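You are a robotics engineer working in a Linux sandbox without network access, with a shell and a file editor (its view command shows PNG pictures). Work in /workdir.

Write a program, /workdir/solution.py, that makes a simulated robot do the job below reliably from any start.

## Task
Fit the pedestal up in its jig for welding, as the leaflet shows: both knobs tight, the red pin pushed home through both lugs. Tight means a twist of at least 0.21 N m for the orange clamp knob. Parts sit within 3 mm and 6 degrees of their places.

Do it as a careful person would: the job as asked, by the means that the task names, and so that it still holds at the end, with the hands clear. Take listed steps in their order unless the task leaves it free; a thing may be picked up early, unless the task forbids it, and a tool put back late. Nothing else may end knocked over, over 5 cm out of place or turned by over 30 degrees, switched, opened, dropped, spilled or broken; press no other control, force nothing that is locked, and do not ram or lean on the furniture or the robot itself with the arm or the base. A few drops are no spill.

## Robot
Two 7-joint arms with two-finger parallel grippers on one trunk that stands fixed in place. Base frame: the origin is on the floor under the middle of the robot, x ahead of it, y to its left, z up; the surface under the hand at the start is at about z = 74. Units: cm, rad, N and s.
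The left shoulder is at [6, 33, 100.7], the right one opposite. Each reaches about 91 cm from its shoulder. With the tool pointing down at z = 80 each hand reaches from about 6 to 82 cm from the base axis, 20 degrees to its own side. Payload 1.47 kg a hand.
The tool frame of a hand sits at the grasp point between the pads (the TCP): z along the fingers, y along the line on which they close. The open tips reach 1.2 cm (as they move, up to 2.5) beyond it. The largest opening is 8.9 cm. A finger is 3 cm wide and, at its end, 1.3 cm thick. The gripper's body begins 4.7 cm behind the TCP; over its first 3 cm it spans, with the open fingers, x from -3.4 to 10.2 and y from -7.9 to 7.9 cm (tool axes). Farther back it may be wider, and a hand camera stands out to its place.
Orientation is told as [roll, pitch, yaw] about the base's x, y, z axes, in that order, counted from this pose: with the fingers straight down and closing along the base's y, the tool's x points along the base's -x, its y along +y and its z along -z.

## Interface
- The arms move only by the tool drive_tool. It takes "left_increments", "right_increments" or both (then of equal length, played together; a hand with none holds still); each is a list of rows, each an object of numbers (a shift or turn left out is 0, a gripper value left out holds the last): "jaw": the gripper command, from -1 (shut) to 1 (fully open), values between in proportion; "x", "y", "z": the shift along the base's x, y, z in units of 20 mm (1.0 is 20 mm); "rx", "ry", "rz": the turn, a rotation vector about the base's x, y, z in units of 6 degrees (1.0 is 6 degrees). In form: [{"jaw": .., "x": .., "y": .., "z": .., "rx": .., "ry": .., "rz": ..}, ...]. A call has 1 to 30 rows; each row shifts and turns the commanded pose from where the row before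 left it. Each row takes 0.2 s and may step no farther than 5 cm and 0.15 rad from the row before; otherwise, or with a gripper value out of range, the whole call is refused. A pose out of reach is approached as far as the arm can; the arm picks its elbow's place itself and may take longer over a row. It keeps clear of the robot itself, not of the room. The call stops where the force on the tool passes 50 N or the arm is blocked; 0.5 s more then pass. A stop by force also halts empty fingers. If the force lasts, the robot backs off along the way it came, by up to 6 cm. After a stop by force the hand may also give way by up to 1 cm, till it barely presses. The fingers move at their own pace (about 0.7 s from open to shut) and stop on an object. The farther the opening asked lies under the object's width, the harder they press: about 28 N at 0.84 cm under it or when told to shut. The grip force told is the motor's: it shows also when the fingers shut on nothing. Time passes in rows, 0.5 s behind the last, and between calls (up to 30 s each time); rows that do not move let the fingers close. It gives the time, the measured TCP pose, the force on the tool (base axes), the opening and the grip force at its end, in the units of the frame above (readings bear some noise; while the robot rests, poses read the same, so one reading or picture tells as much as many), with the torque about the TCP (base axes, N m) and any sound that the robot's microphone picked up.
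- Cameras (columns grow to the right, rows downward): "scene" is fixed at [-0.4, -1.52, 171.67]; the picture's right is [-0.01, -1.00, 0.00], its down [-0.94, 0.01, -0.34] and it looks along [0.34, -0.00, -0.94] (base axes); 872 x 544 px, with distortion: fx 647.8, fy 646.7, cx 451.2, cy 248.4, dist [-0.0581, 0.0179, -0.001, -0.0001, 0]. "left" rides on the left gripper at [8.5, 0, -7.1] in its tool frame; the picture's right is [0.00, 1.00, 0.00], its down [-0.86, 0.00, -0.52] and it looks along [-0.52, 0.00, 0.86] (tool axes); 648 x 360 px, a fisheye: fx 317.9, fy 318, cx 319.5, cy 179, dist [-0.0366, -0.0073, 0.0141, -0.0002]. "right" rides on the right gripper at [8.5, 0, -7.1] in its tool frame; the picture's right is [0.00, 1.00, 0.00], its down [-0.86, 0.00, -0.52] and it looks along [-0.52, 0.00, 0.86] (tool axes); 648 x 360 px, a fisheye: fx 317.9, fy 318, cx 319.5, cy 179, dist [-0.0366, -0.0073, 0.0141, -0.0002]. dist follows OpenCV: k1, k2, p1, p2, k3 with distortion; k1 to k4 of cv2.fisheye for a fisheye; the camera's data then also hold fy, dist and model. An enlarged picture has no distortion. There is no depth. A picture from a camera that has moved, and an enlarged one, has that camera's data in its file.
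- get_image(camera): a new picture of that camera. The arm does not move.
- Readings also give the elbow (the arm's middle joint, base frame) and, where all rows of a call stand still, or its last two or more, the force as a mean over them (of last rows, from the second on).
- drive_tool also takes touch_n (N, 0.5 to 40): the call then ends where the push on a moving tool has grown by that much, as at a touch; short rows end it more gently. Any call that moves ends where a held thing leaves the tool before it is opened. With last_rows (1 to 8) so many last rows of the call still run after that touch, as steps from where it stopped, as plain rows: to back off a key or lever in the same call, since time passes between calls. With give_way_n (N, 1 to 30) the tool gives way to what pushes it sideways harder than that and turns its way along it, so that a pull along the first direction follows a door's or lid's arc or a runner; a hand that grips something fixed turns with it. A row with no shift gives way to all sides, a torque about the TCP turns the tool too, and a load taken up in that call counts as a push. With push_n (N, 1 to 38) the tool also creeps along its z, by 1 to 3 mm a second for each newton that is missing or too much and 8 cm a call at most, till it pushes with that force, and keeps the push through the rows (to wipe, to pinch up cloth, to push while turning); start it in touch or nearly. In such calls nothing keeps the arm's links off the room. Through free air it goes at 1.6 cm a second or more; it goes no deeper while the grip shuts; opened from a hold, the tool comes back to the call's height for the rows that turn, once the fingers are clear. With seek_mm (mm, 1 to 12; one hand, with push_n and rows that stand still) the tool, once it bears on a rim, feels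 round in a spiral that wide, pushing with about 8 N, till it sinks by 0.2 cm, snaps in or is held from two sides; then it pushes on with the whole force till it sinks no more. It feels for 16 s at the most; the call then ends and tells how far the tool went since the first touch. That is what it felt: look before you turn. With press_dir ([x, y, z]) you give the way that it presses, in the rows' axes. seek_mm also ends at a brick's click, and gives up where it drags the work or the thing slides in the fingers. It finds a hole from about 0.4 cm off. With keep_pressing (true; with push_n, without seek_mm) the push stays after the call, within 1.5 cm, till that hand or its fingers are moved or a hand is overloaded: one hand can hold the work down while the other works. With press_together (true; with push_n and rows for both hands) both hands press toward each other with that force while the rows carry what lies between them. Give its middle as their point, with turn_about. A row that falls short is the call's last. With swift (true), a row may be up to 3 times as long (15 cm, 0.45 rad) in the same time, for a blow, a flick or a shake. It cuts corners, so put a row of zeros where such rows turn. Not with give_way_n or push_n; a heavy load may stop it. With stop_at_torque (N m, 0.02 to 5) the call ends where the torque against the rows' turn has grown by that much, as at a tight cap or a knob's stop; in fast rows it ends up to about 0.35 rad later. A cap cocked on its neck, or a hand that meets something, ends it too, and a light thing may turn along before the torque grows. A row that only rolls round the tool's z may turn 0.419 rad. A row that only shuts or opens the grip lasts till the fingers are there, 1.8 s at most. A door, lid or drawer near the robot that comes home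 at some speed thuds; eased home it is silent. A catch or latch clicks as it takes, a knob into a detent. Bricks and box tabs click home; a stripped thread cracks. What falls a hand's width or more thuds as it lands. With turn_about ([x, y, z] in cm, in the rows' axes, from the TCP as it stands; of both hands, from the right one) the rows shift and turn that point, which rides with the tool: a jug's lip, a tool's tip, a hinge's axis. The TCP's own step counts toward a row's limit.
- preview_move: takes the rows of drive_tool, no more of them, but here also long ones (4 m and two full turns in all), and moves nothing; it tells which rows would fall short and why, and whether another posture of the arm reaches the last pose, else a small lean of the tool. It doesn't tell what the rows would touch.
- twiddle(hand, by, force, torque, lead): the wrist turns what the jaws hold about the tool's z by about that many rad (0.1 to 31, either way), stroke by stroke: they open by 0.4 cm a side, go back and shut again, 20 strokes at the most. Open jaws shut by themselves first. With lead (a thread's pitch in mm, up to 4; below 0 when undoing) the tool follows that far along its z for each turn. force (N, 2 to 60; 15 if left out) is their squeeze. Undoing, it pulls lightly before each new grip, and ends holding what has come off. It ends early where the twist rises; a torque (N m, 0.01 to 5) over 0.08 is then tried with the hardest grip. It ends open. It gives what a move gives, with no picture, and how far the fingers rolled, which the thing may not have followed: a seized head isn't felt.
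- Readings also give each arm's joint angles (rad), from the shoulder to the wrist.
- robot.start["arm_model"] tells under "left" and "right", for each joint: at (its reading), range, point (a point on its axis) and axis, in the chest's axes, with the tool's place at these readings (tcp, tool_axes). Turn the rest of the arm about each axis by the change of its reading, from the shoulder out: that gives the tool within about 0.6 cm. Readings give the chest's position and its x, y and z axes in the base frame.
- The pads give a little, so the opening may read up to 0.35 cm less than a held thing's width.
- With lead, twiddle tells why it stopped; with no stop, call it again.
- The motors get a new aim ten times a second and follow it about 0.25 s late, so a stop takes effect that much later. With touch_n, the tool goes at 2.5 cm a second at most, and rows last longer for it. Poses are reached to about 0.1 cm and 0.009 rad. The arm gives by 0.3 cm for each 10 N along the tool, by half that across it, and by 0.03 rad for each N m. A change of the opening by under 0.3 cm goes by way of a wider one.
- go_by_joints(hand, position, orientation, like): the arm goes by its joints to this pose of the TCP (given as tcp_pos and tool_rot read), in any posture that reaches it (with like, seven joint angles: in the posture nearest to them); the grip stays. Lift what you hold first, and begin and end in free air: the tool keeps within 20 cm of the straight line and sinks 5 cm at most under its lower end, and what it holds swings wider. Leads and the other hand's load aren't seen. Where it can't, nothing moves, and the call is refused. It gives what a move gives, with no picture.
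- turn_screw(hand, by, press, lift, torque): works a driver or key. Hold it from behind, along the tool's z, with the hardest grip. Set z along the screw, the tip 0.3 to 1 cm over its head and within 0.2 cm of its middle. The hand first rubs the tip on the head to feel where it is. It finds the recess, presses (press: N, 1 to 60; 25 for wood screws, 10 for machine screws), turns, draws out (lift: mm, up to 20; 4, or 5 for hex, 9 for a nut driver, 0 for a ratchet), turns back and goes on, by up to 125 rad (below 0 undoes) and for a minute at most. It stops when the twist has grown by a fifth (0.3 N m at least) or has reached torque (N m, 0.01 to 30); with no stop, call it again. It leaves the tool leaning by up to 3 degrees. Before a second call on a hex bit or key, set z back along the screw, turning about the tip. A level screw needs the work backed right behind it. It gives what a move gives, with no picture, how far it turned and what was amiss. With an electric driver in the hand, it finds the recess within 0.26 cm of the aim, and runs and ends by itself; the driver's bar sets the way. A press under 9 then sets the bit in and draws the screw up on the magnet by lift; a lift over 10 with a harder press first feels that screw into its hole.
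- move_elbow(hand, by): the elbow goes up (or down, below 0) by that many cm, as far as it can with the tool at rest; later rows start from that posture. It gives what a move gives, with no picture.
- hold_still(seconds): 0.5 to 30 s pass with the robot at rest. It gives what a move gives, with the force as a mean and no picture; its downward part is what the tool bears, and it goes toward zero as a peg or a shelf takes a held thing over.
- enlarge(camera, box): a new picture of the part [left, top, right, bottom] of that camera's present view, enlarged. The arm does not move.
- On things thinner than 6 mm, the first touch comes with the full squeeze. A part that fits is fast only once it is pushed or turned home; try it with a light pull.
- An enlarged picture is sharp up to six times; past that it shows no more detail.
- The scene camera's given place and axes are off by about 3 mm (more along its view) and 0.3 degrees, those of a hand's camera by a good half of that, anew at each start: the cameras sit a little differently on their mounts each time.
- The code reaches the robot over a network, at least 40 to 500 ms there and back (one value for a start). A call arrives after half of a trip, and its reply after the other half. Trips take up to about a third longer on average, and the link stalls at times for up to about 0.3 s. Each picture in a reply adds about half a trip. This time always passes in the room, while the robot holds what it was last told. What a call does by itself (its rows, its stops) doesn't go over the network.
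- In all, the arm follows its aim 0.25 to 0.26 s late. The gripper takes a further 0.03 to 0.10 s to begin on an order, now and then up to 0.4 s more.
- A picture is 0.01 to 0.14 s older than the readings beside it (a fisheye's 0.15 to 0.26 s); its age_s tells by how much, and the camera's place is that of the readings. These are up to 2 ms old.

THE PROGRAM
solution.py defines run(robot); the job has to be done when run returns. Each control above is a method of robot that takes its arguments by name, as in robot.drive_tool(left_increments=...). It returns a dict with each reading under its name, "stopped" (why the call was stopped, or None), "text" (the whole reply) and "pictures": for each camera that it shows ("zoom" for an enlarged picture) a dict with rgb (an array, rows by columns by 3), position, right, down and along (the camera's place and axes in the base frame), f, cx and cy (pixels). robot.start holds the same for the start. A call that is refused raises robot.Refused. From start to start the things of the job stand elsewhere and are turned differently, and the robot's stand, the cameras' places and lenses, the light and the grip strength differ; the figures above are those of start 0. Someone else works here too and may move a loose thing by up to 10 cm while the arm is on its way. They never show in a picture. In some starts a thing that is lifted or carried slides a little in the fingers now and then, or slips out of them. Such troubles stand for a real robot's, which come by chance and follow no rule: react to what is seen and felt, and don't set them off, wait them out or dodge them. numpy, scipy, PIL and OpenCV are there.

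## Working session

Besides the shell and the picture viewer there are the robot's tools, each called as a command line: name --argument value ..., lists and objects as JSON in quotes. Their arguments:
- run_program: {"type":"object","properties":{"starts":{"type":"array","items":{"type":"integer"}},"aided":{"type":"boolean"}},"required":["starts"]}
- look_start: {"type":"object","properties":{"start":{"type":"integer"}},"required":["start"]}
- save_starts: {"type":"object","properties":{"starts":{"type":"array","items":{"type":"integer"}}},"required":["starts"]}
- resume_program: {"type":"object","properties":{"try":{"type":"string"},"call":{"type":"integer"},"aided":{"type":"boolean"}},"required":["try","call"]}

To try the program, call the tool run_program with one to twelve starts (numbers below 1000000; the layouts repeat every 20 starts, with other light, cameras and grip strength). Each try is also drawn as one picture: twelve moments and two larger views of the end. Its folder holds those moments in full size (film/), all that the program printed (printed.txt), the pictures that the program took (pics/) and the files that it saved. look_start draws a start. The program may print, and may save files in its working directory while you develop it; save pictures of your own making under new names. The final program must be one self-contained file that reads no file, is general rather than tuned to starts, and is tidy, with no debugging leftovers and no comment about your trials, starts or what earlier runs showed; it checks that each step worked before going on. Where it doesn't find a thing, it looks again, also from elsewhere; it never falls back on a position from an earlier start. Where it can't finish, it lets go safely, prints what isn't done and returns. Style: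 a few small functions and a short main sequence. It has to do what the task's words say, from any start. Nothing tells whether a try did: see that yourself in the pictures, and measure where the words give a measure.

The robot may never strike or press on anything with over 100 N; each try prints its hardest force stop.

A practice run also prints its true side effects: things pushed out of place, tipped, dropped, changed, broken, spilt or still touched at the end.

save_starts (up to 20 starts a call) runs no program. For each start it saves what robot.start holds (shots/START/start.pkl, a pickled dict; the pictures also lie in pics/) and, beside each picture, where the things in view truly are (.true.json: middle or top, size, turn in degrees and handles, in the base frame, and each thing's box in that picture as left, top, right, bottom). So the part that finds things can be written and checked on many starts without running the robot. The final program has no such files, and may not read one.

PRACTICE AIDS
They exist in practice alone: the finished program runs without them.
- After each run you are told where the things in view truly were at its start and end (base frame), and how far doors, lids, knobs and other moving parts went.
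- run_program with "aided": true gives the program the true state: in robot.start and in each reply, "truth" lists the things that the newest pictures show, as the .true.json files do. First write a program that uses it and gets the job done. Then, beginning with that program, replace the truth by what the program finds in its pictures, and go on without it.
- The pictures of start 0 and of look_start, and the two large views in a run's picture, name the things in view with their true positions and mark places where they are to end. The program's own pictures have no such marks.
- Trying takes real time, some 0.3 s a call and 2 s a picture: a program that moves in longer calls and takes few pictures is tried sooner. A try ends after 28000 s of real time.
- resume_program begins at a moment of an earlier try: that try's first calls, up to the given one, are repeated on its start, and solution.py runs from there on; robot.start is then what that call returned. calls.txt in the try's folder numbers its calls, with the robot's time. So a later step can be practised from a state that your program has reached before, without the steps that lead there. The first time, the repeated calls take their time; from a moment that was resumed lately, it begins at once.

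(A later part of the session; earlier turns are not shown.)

View /workdir/my/m.png

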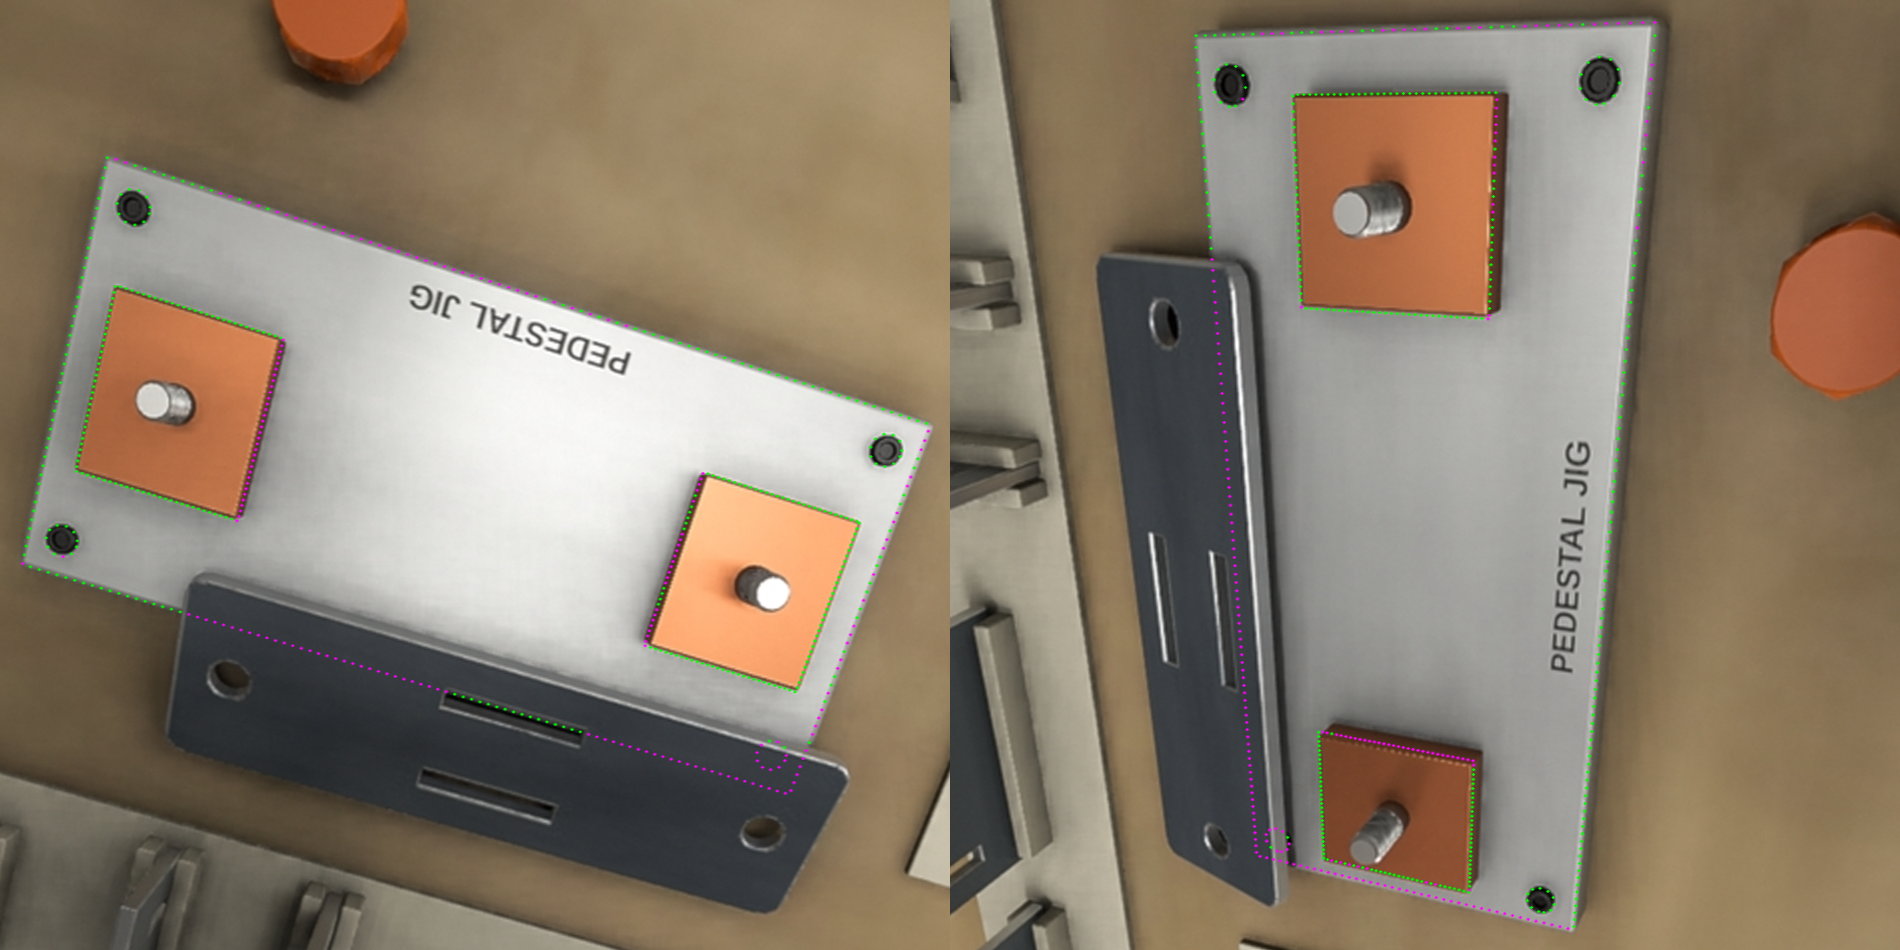

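```bash
cd /workdir && ls && cat src/00_head.py && cat src/10_shapes.py
```

```text
__pycache__
dev.py
kin.py
mont.py
my
off.py
pics
rect.py
runs
sheet.py
shots
solution.py
src
start0
t1.py
"""Fits the pivot pedestal up in its jig. Lengths are in cm, angles in rad, poses are 4x4 matrices."""
import itertools
import math

import cv2
import numpy as np

cv2.setNumThreads(1)

HANDS = ("left", "right")
OTHER = {"left": "right", "right": "left"}
X, Y, Z = np.eye(3)
QUARTER = math.pi / 2
TABLE_Z = 74.0


class Trouble(Exception):
    """A step did not work."""


class Dropped(Trouble):
    """The part has left the fingers."""


# ---------------------------------------------------------------- poses

def rotation(vector):
    return cv2.Rodrigues(np.asarray(vector, float))[0]


def rotation_vector(matrix):
    half = np.array([matrix[2, 1] - matrix[1, 2], matrix[0, 2] - matrix[2, 0], matrix[1, 0] - matrix[0, 1]]) / 2
    sine, cosine = np.linalg.norm(half), (np.trace(matrix) - 1) / 2
    if cosine < -0.99:
        return cv2.Rodrigues(np.ascontiguousarray(matrix))[0].ravel()
    return half * math.atan2(sine, cosine) / max(sine, 1e-12)


def frame(position=(0, 0, 0), axes=np.eye(3)):
    pose = np.eye(4)
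    pose[:3, :3], pose[:3, 3] = axes, position
    return pose


def shift(x=0.0, y=0.0, z=0.0):
    return frame((x, y, z))


def turn(axis, angle):
    return frame(axes=rotation(np.asarray(axis) * angle))


def inverse(pose):
    return frame(-pose[:3, 3] @ pose[:3, :3], pose[:3, :3].T)


def transform(pose, points):
    return np.asarray(points) @ pose[:3, :3].T + pose[:3, 3]


def twist(step):
    """The pose for a shift and a rotation vector."""
    return frame(step[:3], rotation(step[3:]))


def offset(pose, other):
    """The shift and the rotation vector, in the axes of pose, that lead to other."""
    relative = inverse(pose) @ other
    return np.r_[relative[:3, 3], rotation_vector(relative[:3, :3])]


def unit(vector):
    return vector / np.maximum(np.linalg.norm(vector, axis=-1, keepdims=True), 1e-9)


def angle_between(a, b):
    return math.acos(np.clip(unit(a) @ unit(b), -1, 1))


def tipping(a, b):
    """The least rotation that takes direction a to direction b."""
    return rotation(unit(np.cross(a, b) + 1e-9) * angle_between(a, b))


DOWN = turn(Y, math.pi)


def tool_pose(position, angles):
    roll, pitch, yaw = angles
    return frame(position) @ turn(Z, yaw) @ turn(Y, pitch) @ turn(X, roll) @ DOWN


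def tool_angles(pose):
    m = (pose @ DOWN)[:3, :3]
    return [math.atan2(m[2, 1], m[2, 2]), math.asin(np.clip(-m[2, 0], -1, 1)), math.atan2(m[1, 0], m[0, 0])]


# ---------------------------------------------------------------- shapes

def rectangle(length, width, x=0.0, y=0.0, corner=0.0):
    signs = np.array([(1, 1), (-1, 1), (-1, -1), (1, -1)])
    centres = signs * (length / 2 - corner, width / 2 - corner) + (x, y)
    if not corner:
        return centres
    return np.vstack([arc(corner, k * QUARTER, (k + 1) * QUARTER, 5) + c for k, c in enumerate(centres)])


def arc(radius, begin, end, count):
    angles = np.linspace(begin, end, count)
    return radius * np.c_[np.cos(angles), np.sin(angles)]


def circle(diameter, x=0.0, y=0.0):
    return arc(diameter / 2, 0, 2 * math.pi, 25)[:-1] + (x, y)


def mirrored(half):
    """A closed outline from its right half, given from the bottom to the top."""
    half = np.asarray(half, float)
    return np.vstack([half, half[::-1] * (-1, 1)])


class Prism:
    """An outline with holes, drawn out along z. Knows its edges and the distance to any point."""

    def __init__(self, outline, low, high, holes=(), rims=(True, True), spacing=0.25):
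        self.loops = [np.asarray(outline, float)] + [np.asarray(hole, float)[::-1] for hole in holes]
        self.low = np.r_[self.loops[0].min(0), low]
        self.high = np.r_[self.loops[0].max(0), high]
        self.rims, self.spacing = rims, spacing
        self.field = None if len(outline) == 4 and not holes else self.distance_field()

    def distance_field(self, scale=40):
        size = np.ceil((self.high - self.low)[:2] * scale).astype(int) + 3
        mask = np.zeros(size[::-1], np.uint8)
        cv2.fillPoly(mask, [np.round((loop - self.low[:2]) * scale + 1).astype(np.int32) for loop in self.loops], 1)
        outside, inside = (cv2.distanceTransform(m, cv2.DIST_L2, 3) for m in (1 - mask, mask))
        return (outside - inside + mask) / scale, scale

    def distance(self, points):
        beyond = np.maximum(self.low - points, points - self.high)
        if self.field is not None:
            field, scale = self.field
            nearest = np.clip(points[..., :2], self.low[:2], self.high[:2])
            cell = np.round((nearest - self.low[:2]) * scale + 1).astype(int)
            flat = field[cell[..., 1], cell[..., 0]] + np.linalg.norm(points[..., :2] - nearest, axis=-1)
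            beyond = np.stack([flat, beyond[..., 2]], -1)
        return np.linalg.norm(np.maximum(beyond, 0), axis=-1) + np.minimum(beyond.max(-1), 0)

    def hides(self, points, eye):
        rays = eye - points + 1e-9
        a, b = (self.low - points) / rays, (self.high - points) / rays
        enter, leave = np.maximum(np.minimum(a, b).max(1), 0), np.minimum(np.maximum(a, b).min(1), 1)
        hidden = enter < leave
        along = enter[hidden, None] + (leave - enter)[hidden, None] * np.linspace(0.06, 0.94, 9)
        inside = self.distance(points[hidden, None] + rays[hidden, None] * along[..., None]) < -0.02
        hidden[hidden] = inside.any(1)
        return hidden

    def edges(self):
        """Rows of: point, direction, the normals of the two faces that meet there, whether it is a crease."""
        rows = []
        for loop in self.loops:
            sides = np.c_[np.roll(loop, -1, 0) - loop, np.zeros(len(loop))]
            lengths = np.linalg.norm(sides, axis=1)
            normals, starts = np.cross(unit(sides), Z), np.cumsum(lengths) - lengths
            for s in np.arange(self.spacing / 2, lengths.sum(), self.spacing):
                k = np.searchsorted(starts, s) - 1
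                point = loop[k] + sides[k, :2] * (s - starts[k]) / lengths[k]
                for used, z, face in zip(self.rims, (self.low[2], self.high[2]), (-Z, Z)):
                    if used:
                        rows.append(np.r_[point, z, unit(sides[k]), face, normals[k], 1])
            for k, point in enumerate(loop if self.rims[0] else ()):
                for z in np.arange(self.low[2] + self.spacing, self.high[2] - self.spacing / 2, self.spacing):
                    rows.append(np.r_[point, z, Z, normals[k - 1], normals[k], 0])
        return np.reshape(rows, (-1, 13))


def block(low, high):
    (x0, y0, z0), (x1, y1, z1) = low, high
    return Prism(rectangle(x1 - x0, y1 - y0, (x0 + x1) / 2, (y0 + y1) / 2), z0, z1, rims=(False, False))


class Shape:
    def __init__(self, *prisms):
        self.prisms = prisms
        self.edges = np.vstack([prism.edges() for prism in prisms])
        self.low = np.min([prism.low for prism in prisms], 0)
        self.high = np.max([prism.high for prism in prisms], 0)
        self.middle = (self.low + self.high) / 2
        self.radius = np.linalg.norm(self.high - self.low) / 2


def sheet(outline, thickness, holes=()):
    return Shape(Prism(outline, -thickness / 2, thickness / 2, holes, spacing=0.2))


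BOTH = (-1, 1)
TOP_RIM = (False, True)
STUD_X, WEB_Y, RIB_X, LUG_X = 7.9, 1.4, 3.42, 2.3
PLATE, WEB_HEIGHT, TAB, EYE_HEIGHT, STUD_HEIGHT = 0.6, 5.0, 0.55, 2.5, 2.4
PAD_Z, PITCH_MM = 2.4, 1.5

# Sheets lie in their xy plane, with y up once they stand. The knob's and the pin's z points to the head.
SHAPES = {
    "foot plate": sheet(rectangle(19.2, 5.8, corner=0.5), PLATE,
                        [rectangle(4.08, 0.66, y=s * WEB_Y) for s in BOTH] + [circle(1.12, s * STUD_X) for s in BOTH]),
    "top plate": sheet(rectangle(10.0, 5.8, corner=0.25), PLATE,
                       [rectangle(2.56, 0.66, y=s * WEB_Y) for s in BOTH]
                       + [rectangle(0.76, 2.16, x=s * LUG_X) for s in BOTH]),
    "web": sheet(mirrored([(1.81, -TAB), (1.96, -0.4), (1.96, 0), (4.8, 0), (4.8, 5), (3.9, 5), (3.75, 4.85),
                           (3.75, 2.45), (3.09, 2.45), (3.09, 4.85), (2.94, 5), (1.2, 5), (1.2, 5.4), (1.05, 5.55)]), 0.5),
    "rib": sheet(mirrored([(0.92, 0), (1.07, 0.15), (1.07, 2.55), (1.73, 2.55), (1.73, 0.15), (1.88, 0),
                           (2.9, 0), (2.9, 5)]), 0.5),
    "lug": sheet(mirrored(np.vstack([[(0.85, -TAB), (1, -0.4), (1, 0), (2.2, 0), (2.2, 0.7)],
                                     arc(1.8, 0.25, 1.44, 6) + (0, EYE_HEIGHT)])), 0.6, [circle(1.8, y=EYE_HEIGHT)]),
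    "knob": Shape(Prism(circle(2.0), 0, 1.6, spacing=0.15), Prism(circle(3.16), 1.6, 3.2, spacing=0.15)),
    "pin": Shape(Prism(circle(1.6), -6.2, 0, spacing=0.15), Prism(circle(1.2), -6.6, -6.2, spacing=0.15),
                 Prism(circle(2.36), 0, 2.2, spacing=0.15)),
    "jig": Shape(Prism(rectangle(22.6, 10.8), -PAD_Z, -1.0, rims=TOP_RIM),
                 *[Prism(rectangle(4.4, 4.8, s * STUD_X), -1.0, 0, rims=TOP_RIM, spacing=0.15) for s in BOTH],
                 *[Prism(circle(0.95, s * STUD_X), 0, STUD_HEIGHT, rims=(False, False)) for s in BOTH],
                 *[Prism(circle(0.85, s * 10.3, t * 4.4), -1.0, -0.7, rims=TOP_RIM) for s in BOTH for t in BOTH]),
}


class Thing:
    def __init__(self, kind, pose, shape=None):
        self.kind, self.pose, self.shape = kind, pose, shape or SHAPES[kind]

    def middle(self):
        return transform(self.pose, self.shape.middle)

    def distance(self, points):
        local = transform(inverse(self.pose), points)
        return np.min([prism.distance(local) for prism in self.shape.prisms], 0)

    def hides(self, points, eye):
        back = inverse(self.pose)
        points, eye = transform(back, points), transform(back, eye)
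        return np.any([prism.hides(points, eye) for prism in self.shape.prisms], 0)

    def outline(self, eye, screens=()):
        """The points and directions of the edges that show from eye."""
        edges = self.shape.edges
        rays = transform(inverse(self.pose), eye) - edges[:, :3]
        first, second = ((rays * edges[:, k:k + 3]).sum(1) > 0 for k in (6, 9))
        edges = edges[np.where(edges[:, 12] > 0, first | second, first != second)]
        points = transform(self.pose, edges[:, :3])
        shown = ~self.hides(points, eye)
        for thing in screens:
            if thing is not self:
                shown[shown] = ~thing.hides(points[shown], eye)
        return points[shown], edges[shown, 3:6] @ self.pose[:3, :3].T
```

```bash
cd /workdir && cat src/20_vision.py && cat off.py && cat t1.py && cat dev.py && cat kin.py && cat solution.py
```

```text
# ---------------------------------------------------------------- fitting shapes to pictures

class View:
    """An undistorted picture. mount is the camera's correction, shared by all its pictures."""

    def __init__(self, picture, mount, screens=()):
        self.rgb, self.mount, self.screens = picture["rgb"], mount, list(screens)
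        self.given = frame(picture["position"], np.array([picture[k] for k in ("right", "down", "along")]).T)
        self.focal, self.centre = picture["f"], np.array([picture["cx"], picture["cy"]])
        image = cv2.GaussianBlur(np.log(self.rgb.astype(np.float32) + 30), (0, 0), 0.7)
        gx, gy = (cv2.Scharr(image, cv2.CV_32F, *order, scale=1 / 32) for order in ((1, 0), (0, 1)))
        self.gradient = np.dstack([(gx * gx - gy * gy).mean(2), (2 * gx * gy).mean(2)])

    def pose(self):
        return self.given @ self.mount

    def eye(self):
        return self.pose()[:3, 3]

    def project(self, points):
        local = transform(inverse(self.pose()), points)
        depth = np.maximum(local[..., 2], 0.1)
        return local[..., :2] / depth[..., None] * self.focal + self.centre, depth

    def ray(self, pixels):
        flat = (np.asarray(pixels) - self.centre) / self.focal
        return unit(np.concatenate([flat, np.ones_like(flat[..., :1])], -1) @ self.pose()[:3, :3].T)

    def on_level(self, pixels, z):
        rays = self.ray(pixels)
        return self.eye() + rays * (z - self.eye()[2]) / np.minimum(rays[..., 2:], -0.05)

    def contains(self, pixels, border=3):
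        return ((pixels > border) & (pixels < np.array(self.rgb.shape[1::-1]) - 1 - border)).all(-1)

    def contour(self, thing, screens=()):
        """The thing's edge points in this picture: place, pixel, depth and normal in the picture."""
        points, directions = thing.outline(self.eye(), self.screens + list(screens))
        pixels, depth = self.project(points)
        along = self.project(points + 0.01 * directions)[0] - pixels
        keep = self.contains(pixels) & (np.linalg.norm(along, axis=1) > 0.002 * self.focal / depth)
        return points[keep], pixels[keep], depth[keep], unit(along[keep])[:, ::-1] * (1, -1)

    def strength(self, pixels, normals):
        """How strong an edge with these normals is at these pixels (one row of pixels for each normal)."""
        field = cv2.remap(self.gradient, pixels.astype(np.float32), None, cv2.INTER_LINEAR)
        nx, ny = normals.T[..., None]
        return np.sqrt(np.maximum(field[..., 0] * (nx * nx - ny * ny) + field[..., 1] * 2 * nx * ny, 0))

    def match(self, thing, reach, screens=()):
        """For each edge point: its place, the normal of the plane through eye and edge, the gap (cm) to the
        likeliest edge in the picture, that edge's weight, and the size of a pixel there."""
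        points, pixels, depth, normals = self.contour(thing, screens)
        if not len(points):
            return points, points, depth, depth, depth
        size = depth / self.focal
        spread = np.hypot(reach / size, 0.7)
        step = max(0.5, np.median(spread) / 25)
        steps = np.arange(-1, 1.001, 1 / math.ceil(2.5 * spread.max() / step)) * 2.5 * spread.max()
        profile = self.strength(pixels[:, None] + normals[:, None] * steps[:, None], normals)
        before, here, after = profile[:, :-2], profile[:, 1:-1], profile[:, 2:]
        weight = ((here > before) & (here >= after)) * here ** 2 / (here ** 2 + FAINT_EDGE ** 2)
        best = np.argmax(weight * here ** 0.25 * np.exp(-0.5 * (steps[1:-1] / spread[:, None]) ** 2), 1)
        before, here, after, weight = (a[np.arange(len(best)), best] for a in (before, here, after, weight))
        gap = steps[1:-1][best] + (steps[1] - steps[0]) * (after - before) / (2 * (2 * here - before - after) + 1e-9)
        slant = ((pixels - self.centre) * normals).sum(1) / self.focal
        return points, np.c_[normals, -slant] @ self.pose()[:3, :3].T, gap * size, weight, size


FAINT_EDGE = 0.015
ANY_POSE = (3, 3, 3, 0.4, 0.4, 0.4)
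ON_TABLE = (3, 3, 0.3, 1e-4, 1e-4, 0.2)


def narrowing(reach):
    return [max(reach * 0.7 ** k, 0.03) for k in range(3 + math.ceil(math.log(0.03 / reach, 0.7)))]


def edge_equations(view, thing, reach, screens):
    """Weighted linear equations for the thing's and for the camera's step, and the gaps that they should close."""
    points, planes, gaps, weight, size = view.match(thing, reach, screens)
    weight = np.sqrt(weight / (1 + (gaps / np.hypot(0.7 * reach, 0.4 * size)) ** 2) ** 2) / np.hypot(0.1, 2 * size)
    blocks = []
    for pose in (thing.pose, view.pose()):
        normals, arms = planes @ pose[:3, :3], transform(inverse(pose), points)
        blocks.append(np.c_[normals, np.cross(arms, normals)] * weight[:, None])
    return blocks[0], -blocks[1], gaps * weight


def fit(thing, views, reach, freedom=ANY_POSE, screens=(), expected=None):
    """Moves the thing onto the edges within reach, held to the expected pose with these standard deviations.
    Returns its support."""
    expected = thing.pose if expected is None else expected
    prior = np.diag(1 / np.asarray(freedom, float))
    for scale in narrowing(reach):
        rows, _, gaps = map(np.concatenate, zip(*[edge_equations(v, thing, scale, screens) for v in views]))
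        rows, gaps = np.vstack([rows, prior]), np.r_[gaps, prior @ offset(thing.pose, expected)]
        thing.pose = thing.pose @ twist(np.linalg.solve(rows.T @ rows, rows.T @ gaps))
    return support(thing, views, screens)


def support(thing, views, screens=()):
    """The share of the thing's edges in sight that the pictures confirm."""
    _, _, gaps, weight, size = map(np.concatenate, zip(*[view.match(thing, 0.03, screens) for view in views]))
    return (weight * np.exp(-0.5 * (gaps / np.hypot(0.04, 0.7 * size)) ** 2)).sum() / max(len(gaps), 40)


def calibrate(sights, mounts, screens=()):
    """Refines the cameras' mounts together with the poses of the things. sights: (thing, freedom, views)."""
    mounts = list(mounts)
    deviations = np.concatenate([freedom for _, freedom, _ in sights] + [[0.2] * 3 + [0.004] * 3] * len(mounts))
    for scale in narrowing(0.25) + [0.03] * 3:
        matrix = np.diag(1 / deviations ** 2)
        vector = matrix @ np.concatenate([np.zeros(6 * len(sights))] + [offset(m, np.eye(4)) for m in mounts])
        for k, (thing, _, views) in enumerate(sights):
            for view in views:
                camera = len(sights) + [m is view.mount for m in mounts].index(True)
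                of_thing, of_camera, gaps = edge_equations(view, thing, scale, screens)
                rows = np.zeros((len(gaps), len(deviations)))
                rows[:, 6 * k:6 * k + 6], rows[:, 6 * camera:6 * camera + 6] = of_thing, of_camera
                matrix, vector = matrix + rows.T @ rows, vector + rows.T @ gaps
        steps = np.linalg.solve(matrix, vector).reshape(-1, 6)
        for (thing, _, _), step in zip(sights, steps):
            thing.pose = thing.pose @ twist(step)
        for mount, step in zip(mounts, steps[len(sights):]):
            mount[:] = mount @ twist(step)


import pickle,glob,time
from sheet import sheet as contact
exec(''.join(open(f).read() for f in sorted(glob.glob('/workdir/src/[0-9]*.py'))))
np.set_printoptions(precision=3,suppress=True,linewidth=170)
def draw(view,things,screens=(),up=1,crop=None):
    im=cv2.resize(view.rgb,None,fx=up,fy=up,interpolation=cv2.INTER_CUBIC)
    allp=[]
    for t in things:
        p,px,d,n=view.contour(t,screens); _,_,g,w,s=view.match(t,.03,screens)
        ok=w*np.exp(-.5*(g/np.hypot(.04,.7*s))**2)>.5; allp.append(px)
        for (u,v),o in zip((px+.5)*up-.5,ok): cv2.circle(im,(int(u*16),int(v*16)),14,(0,255,0) if o else (255,0,255),-1,cv2.LINE_AA,4)
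    if crop and len(allp[0]):
        p=np.vstack(allp)*up; c=(p.min(0)+p.max(0))/2; r=int((p.max(0)-p.min(0)).max()/2*crop)
        im=cv2.getRectSubPix(im,(2*r,2*r),tuple(map(float,c)))
    return im
from off import *
for s in (0,7,13,16):
    L=pickle.load(open(f'runs/005_start{s}/log.pkl','rb'))
    tr={t['name']:t for l in L for t in l['truth'] or []}; pin=np.array(tr['red gauge pin']['centre'])
    for mode in ('cam','tool'):
        M={h:np.eye(4) for h in HANDS}; V=[]
        for l in L:
            if l['tag']=='jig':
                v=View(l['pic'],M[l['hand']]); v.hand=l['hand']; v.tool=tool_pose(l['pos'],l['rot']); V.append(v)
        for h in HANDS:
            rel=[inverse(v.tool)@v.given for v in V if v.hand==h]; m=rel[0]@twist(np.mean([offset(rel[0],r) for r in rel],0))
            for v in V:
                if v.hand==h and mode=='tool': v.given=v.tool@m
        best=None
        for dx in(-4.5,-3.5,-2.5):
          for dy in (23.5,24.5,25.5):
            j=Thing('jig',frame([pin[0]+dx,pin[1]+dy,76.4])@turn(Z,QUARTER)); q=fit(j,V[:3],.8,ON_TABLE)
            if best is None or q>best[0]: best=q,j
        j=best[1]; q0=support(j,V); t=time.time(); calibrate([(j,ON_TABLE,V)],M.values()); t=time.time()-t
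        print(s,mode,'%.2f %.2f %.1fs'%(q0,support(j,V),t),j.pose[:3,3]-[pin[0],pin[1],0],'%.2f'%np.degrees(np.arctan2(j.pose[1,0],j.pose[0,0])),*[offset(np.eye(4),m)*[1,1,1,57,57,57] for m in M.values()])
        res=[]
        for v in V:
            k=Thing('jig',j.pose); fit(k,[v],.05,(1,1,1e-3,1e-4,1e-4,1e-4)); res.append(offset(j.pose,k.pose)[:2])
        print('   per-view rms',np.std(res,0))
        if s==7 and mode=='cam': contact([draw(v,[j],up=2,crop=1.05) for v in (V[0],V[2])],2,950)
import time, json, numpy as np
from scipy.spatial.transform import Rotation as Rot
R0=np.diag([-1.,1,-1])
def rpy(r,p,y): return Rot.from_euler('xyz',[r,p,y]).as_matrix()@R0
def to_rpy(R): return Rot.from_matrix(R@R0).as_euler('xyz')
class Bot:
    def __init__(s,robot):
        s.r=robot; s.s=dict(robot.start)
    def call(s,name,quiet=False,**k):
        t=time.time(); r=getattr(s.r,name)(**k)
        s.s.update({a:b for a,b in r.items() if a!='pictures'})
        if not quiet: print(name,'%.1fs'%(time.time()-t),list(r.get('pictures',{})),r['text'].replace('\n',' | ')[:900],flush=True)
        return r
    def pose(s,h): return np.array(s.s[h+'_tcp_pos']),rpy(*s.s[h+'_tool_rot'])
    def move(s,h,p,R,jaw=None,step=4,rstep=.13,quiet=False,**k):
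        p0,Ra=s.pose(h); d=np.array(p)-p0; w=Rot.from_matrix(R@Ra.T).as_rotvec()
        n=max(1,int(np.ceil(max(np.linalg.norm(d)/step,np.linalg.norm(w)/rstep))))
        row=dict(zip(['x','y','z','rx','ry','rz'],map(float,np.r_[d/2,np.degrees(w)/6]/n)))
        if jaw is not None: row['jaw']=jaw
        while n>0:
            r=s.call('drive_tool',quiet=quiet,**{h+'_increments':[row]*min(n,30)},**k); n-=30
            if r['stopped']: break
        return r
    def brief(s,h,tag=''):
        d=s.s; print(tag,'t',d['t'],d[h+'_tcp_pos'],d[h+'_tool_rot'],'F',d[h+'_force'],d.get(h+'_mean force'),'T',d[h+'_ft_torque'],'w',d[h+'_width'],d[h+'_grasp_force'],d['stopped'],flush=True)
    def jaw(s,h,w):
        return s.call('drive_tool',quiet=True,**{h+'_increments':[dict(jaw=max(-1,min(1,w/4.45-1)))]})
    def goto(s,h,p,r):
        try: s.call('go_by_joints',quiet=True,hand=h,position=list(map(float,p)),orientation=list(map(float,r)))
        except s.r.Refused as e: print('refused',p,r,e); return False
        s.call('hold_still',quiet=True,seconds=.5); return True
    def campose(s,c):
        if c=='scene':
            P=s.r.start['pictures']['scene']; return P['position'],np.array([P['right'],P['down'],P['along']]).T
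        p,R=s.pose(c); return p+R@[8.5,0,-7.1],R@np.array([[0,1,0],[-.856,0,-.517],[-.517,0,.856]]).T
    def zoom(s,c,pt,rad):
        o,R=s.campose(c); P=s.r.start['pictures'][c]; q=(np.array(pt)-o)@R
        xy=q[:2]/q[2]; h=rad/np.linalg.norm(q)*P['f']; r=np.linalg.norm(xy); k=P['dist']
        if c=='scene': uv=xy*(1+k[0]*r*r+k[1]*r**4); W,H=872,544; hx=h*1.6
        else: t=np.arctan(r); uv=xy/r*t*(1+k[0]*t*t+k[1]*t**4+k[2]*t**6); W,H=648,360; hx=h
        u,v=uv*P['f']+[P['cx'],P['cy']]
        box=[max(0,u-hx),max(0,v-h),min(W,u+hx),min(H,v+h)]
        try: return s.call('enlarge',quiet=True,camera=c,box=[int(x) for x in box])
        except s.r.Refused as e: print('zoom refused',box,e)
import numpy as np, cv2
def rot(v): return cv2.Rodrigues(np.asarray(v,float))[0]
def rotvec(R):
    from scipy.spatial.transform import Rotation
    return Rotation.from_matrix(R).as_rotvec()
def frame(p=(0,0,0),R=np.eye(3)):
    T=np.eye(4);T[:3,:3]=R;T[:3,3]=p;return T
class Kin:
    def __init__(s,start,hand):
        m=start['arm_model'][hand]; C=np.array(start['chest axes']).T; c=np.array(start['chest position'])
        s.at=np.array(m['at']); s.lo,s.hi=np.array(m['range']).T
        s.point=np.array(m['point'])@C.T+c; s.axis=np.array(m['axis'])@C.T; s.axis/=np.linalg.norm(s.axis,axis=1)[:,None]
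        s.tool=frame(C@m['tcp']+c,C@np.array(m['tool_axes']).T)
    def fk(s,q):
        R=np.eye(3);t=np.zeros(3);P=[];A=[]
        for p,a,d in zip(s.point,s.axis,q-s.at):
            P.append(R@p+t);A.append(R@a); r=rot(a*d); t=t+R@(p-r@p); R=R@r
        return frame(t,R)@s.tool,np.array(P),np.array(A)
    def ik(s,T,q,free=(0,1,3,4,5,6)):
        q=np.array(q,float); free=list(free)
        for _ in range(40):
            F,P,A=s.fk(q); e=np.r_[(T[:3,3]-F[:3,3])/30,rotvec(T[:3,:3]@F[:3,:3].T)]
            if np.linalg.norm(e)<1e-3: q[6]=(q[6]+np.pi)%(2*np.pi)-np.pi; return q
            J=np.c_[np.cross(A,F[:3,3]-P)/30,A].T[:,free]
            d=J.T@np.linalg.solve(J@J.T+1e-3*np.eye(6),e); q[free]+=d*min(1,.5/np.abs(d).max())
import sys; sys.path.insert(0,'/workdir')
from dev import *
from kin import *
import pickle
def run(robot):
    b=Bot(robot); q=dict(quiet=True); H=np.pi/2
    K={h:Kin(robot.start,h) for h in('left','right')}
    T={}
    for t in robot.start['truth']: T.setdefault(t['name'].split()[-2 if 'plate' in t['name'] else -1],[]).append(t)
    pin=np.array(T['pin'][0]['centre']); J=pin+[-3.5,24.5,0]; wall=pin[1]-19
    log=[]
    def go(h,p,R):
        best=None
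        for j3 in (0,.4,-.4,.8,-.8):
            qq=K[h].ik(frame(p,R),[0,0,j3,1.9,0,1.2,0])
            if qq is None or (qq<K[h].lo+.05).any() or (qq>K[h].hi-.05).any(): continue
            P=K[h].fk(qq)[1]; c=abs(j3)+max(0,wall+11-P[2:,1].min())
            if best is None or c<best[0]: best=c,qq
        if best is None: print('no ik',h,p); return False
        try: b.call('go_by_joints',quiet=True,hand=h,position=list(map(float,p)),orientation=list(map(float,to_rpy(R))),like=list(map(float,best[1])))
        except robot.Refused as e: print('refused',h,p,best,e); return False
        b.call('hold_still',seconds=.7,**q)
        print(h,np.round(p,1),np.round(best[1],2),np.round(b.s[h+'_joint angles']-best[1],2),b.s['t'],b.s['stopped'])
        return True
    def keep(tag,h,r):
        if r is None: return
        P=list(r['pictures'].values())[0]; log.append(dict(tag=tag,hand=h,pic=P,pos=b.s[h+'_tcp_pos'],rot=b.s[h+'_tool_rot'],width=b.s[h+'_width'],truth=r.get('truth')))
    def view(tag,h,pt,yaw,tilt,d,rad,roll=0,off=.33):
        R=rot([0,0,yaw])@rpy(roll,tilt,0); p=pt-R@(np.array([8.5,0,-7.1])+d*np.array([-np.sin(off),0,np.cos(off)]))
        if go(h,p,R): keep(tag,h,b.zoom(h,pt,rad))
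    for h,y in(('left',20),('right',-27)):
        go(h,[33,y,110],rot([0,0,-.35 if h=='left' else .35])@rpy(0,.3,0))
    for h in('left','right'):
        keep('survey',h,b.call('get_image',camera=h,**q))
        keep('surveyz',h,b.call('enlarge',camera=h,box=[150,0,490,240],**q))
    park={'left':([30,38,110],rpy(0,0,.4)),'right':([32,-33,112],rpy(0,0,.3))}
    for h,o in(('right','left'),('left','right')):
        go(o,*park[o])
        for yaw,tilt,roll in((.3,.3,0),(H,0,0),(H,0,-.4),(np.pi,.3,0),(-H,0,0),(0.3,-.3,0)):
            view('jig',h,J,yaw,tilt,32,14,roll)
        if h=='right':
            for dy in(0,-20): view('rack',h,np.array([pin[0]+12,pin[1]+41+dy,77]),.7,-.2,30,13)
            view('pin',h,pin,-H,0,22,7)
    for n in('foot','top'):
        t=T[n][0]; c=np.array(t['centre']); a=np.radians(t['yaw']); a=(a-.5)%np.pi+.5
        for da,tilt in((0,.3),(H,0)): view(n,'left',c,a+da,tilt,28,12 if n=='foot' else 8)
    go('left',*park['left'])
    h='right'; p=np.array(T['rib'][0]['centre'])+[0,0,3.6]; R=rpy(0,0,0)
    go(h,p+[0,0,9],R); b.jaw(h,2.2); b.move(h,p+[0,0,3],R,**q);b.move(h,p,R,step=1,**q); b.jaw(h,0); b.move(h,p+[0,0,8],R,step=2,**q); b.brief(h,'up')
    S=J+[0,0,12]
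    b.move(h,S,R,**q); b.brief(h,'show')
    view('held','left',S-[0,0,4],-.8,-.2,34,7,off=.9)
    for i in range(3):
        b.move(h,p+[0,0,8],R,step=2,**q); b.brief(h,'back');b.move(h,S,R,step=2,**q); b.call('hold_still',seconds=.5,**q); b.brief(h,'show')
        keep('held','left',b.zoom('left',S-[0,0,4],7)); log[-1]['other']=b.pose('right')
        print([ (t['centre'],t['tilt']) for t in b.s['truth'] if 'rib' in t['name']])
    pickle.dump(log,open('log.pkl','wb'))
```

View /workdir/start0/pics/000_scene.png

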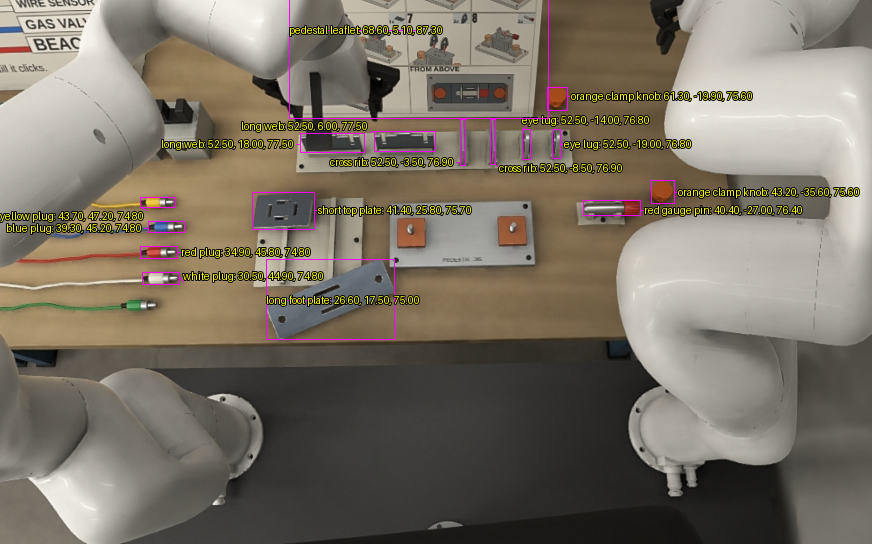

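```bash
cd /workdir && cat sheet.py && ls my runs runs/005_start7 pics | head -80 && python3 -c "
import json
for t in json.load(open('start0/pics/000_scene.true.json')) if __import__('os').path.exists('start0/pics/000_scene.true.json') else []: print(t)
"; ls shots/0 shots/0/pics
```

```text
import pickle,sys,numpy as np
from PIL import Image
def sheet(ims,cols,w,out='/workdir/my/m.png'):
    m=Image.new('RGB',(w*cols,w*((len(ims)+cols-1)//cols)))
    for k,a in enumerate(ims):
        i=Image.fromarray(a); i=i.resize((w,int(w*i.height/i.width)),Image.LANCZOS); m.paste(i,((k%cols)*w,(k//cols)*w))
    m.save(out)
my:
m.png
m2.png
scenes_0.png
scenes_12.png
scenes_16.png
scenes_4.png
scenes_8.png

pics:

runs:
002_start2
003_start2
004_start2
005_start0
005_start13
005_start16
005_start7

runs/005_start7:
calls.txt
film
film.png
log.pkl
pics
printed.txt
solution.py
shots/0:
pics
start.pkl

shots/0/pics:
000_left.json
000_left.png
000_left.true.json
000_right.json
000_right.png
000_right.true.json
000_scene.json
000_scene.png
000_scene.true.json
```

```bash
cd /workdir && cat > t2.py <<'E'
from off import *
L=pickle.load(open('runs/005_start7/log.pkl','rb'))
print([(l['tag'],l['hand']) for l in L])
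contact([l['pic']['rgb'] for l in L if l['tag'] in('surveyz','rack','pin','foot','top')][:9],3,600)
E
python3 t2.py
```

```text
[('survey', 'left'), ('surveyz', 'left'), ('survey', 'right'), ('surveyz', 'right'), ('jig', 'right'), ('jig', 'right'), ('jig', 'right'), ('jig', 'right'), ('jig', 'right'), ('jig', 'right'), ('rack', 'right'), ('rack', 'right'), ('pin', 'right'), ('jig', 'left'), ('jig', 'left'), ('jig', 'left'), ('jig', 'left'), ('jig', 'left'), ('jig', 'left'), ('foot', 'left'), ('foot', 'left'), ('top', 'left'), ('top', 'left'), ('held', 'left'), ('held', 'left'), ('held', 'left'), ('held', 'left')]
```

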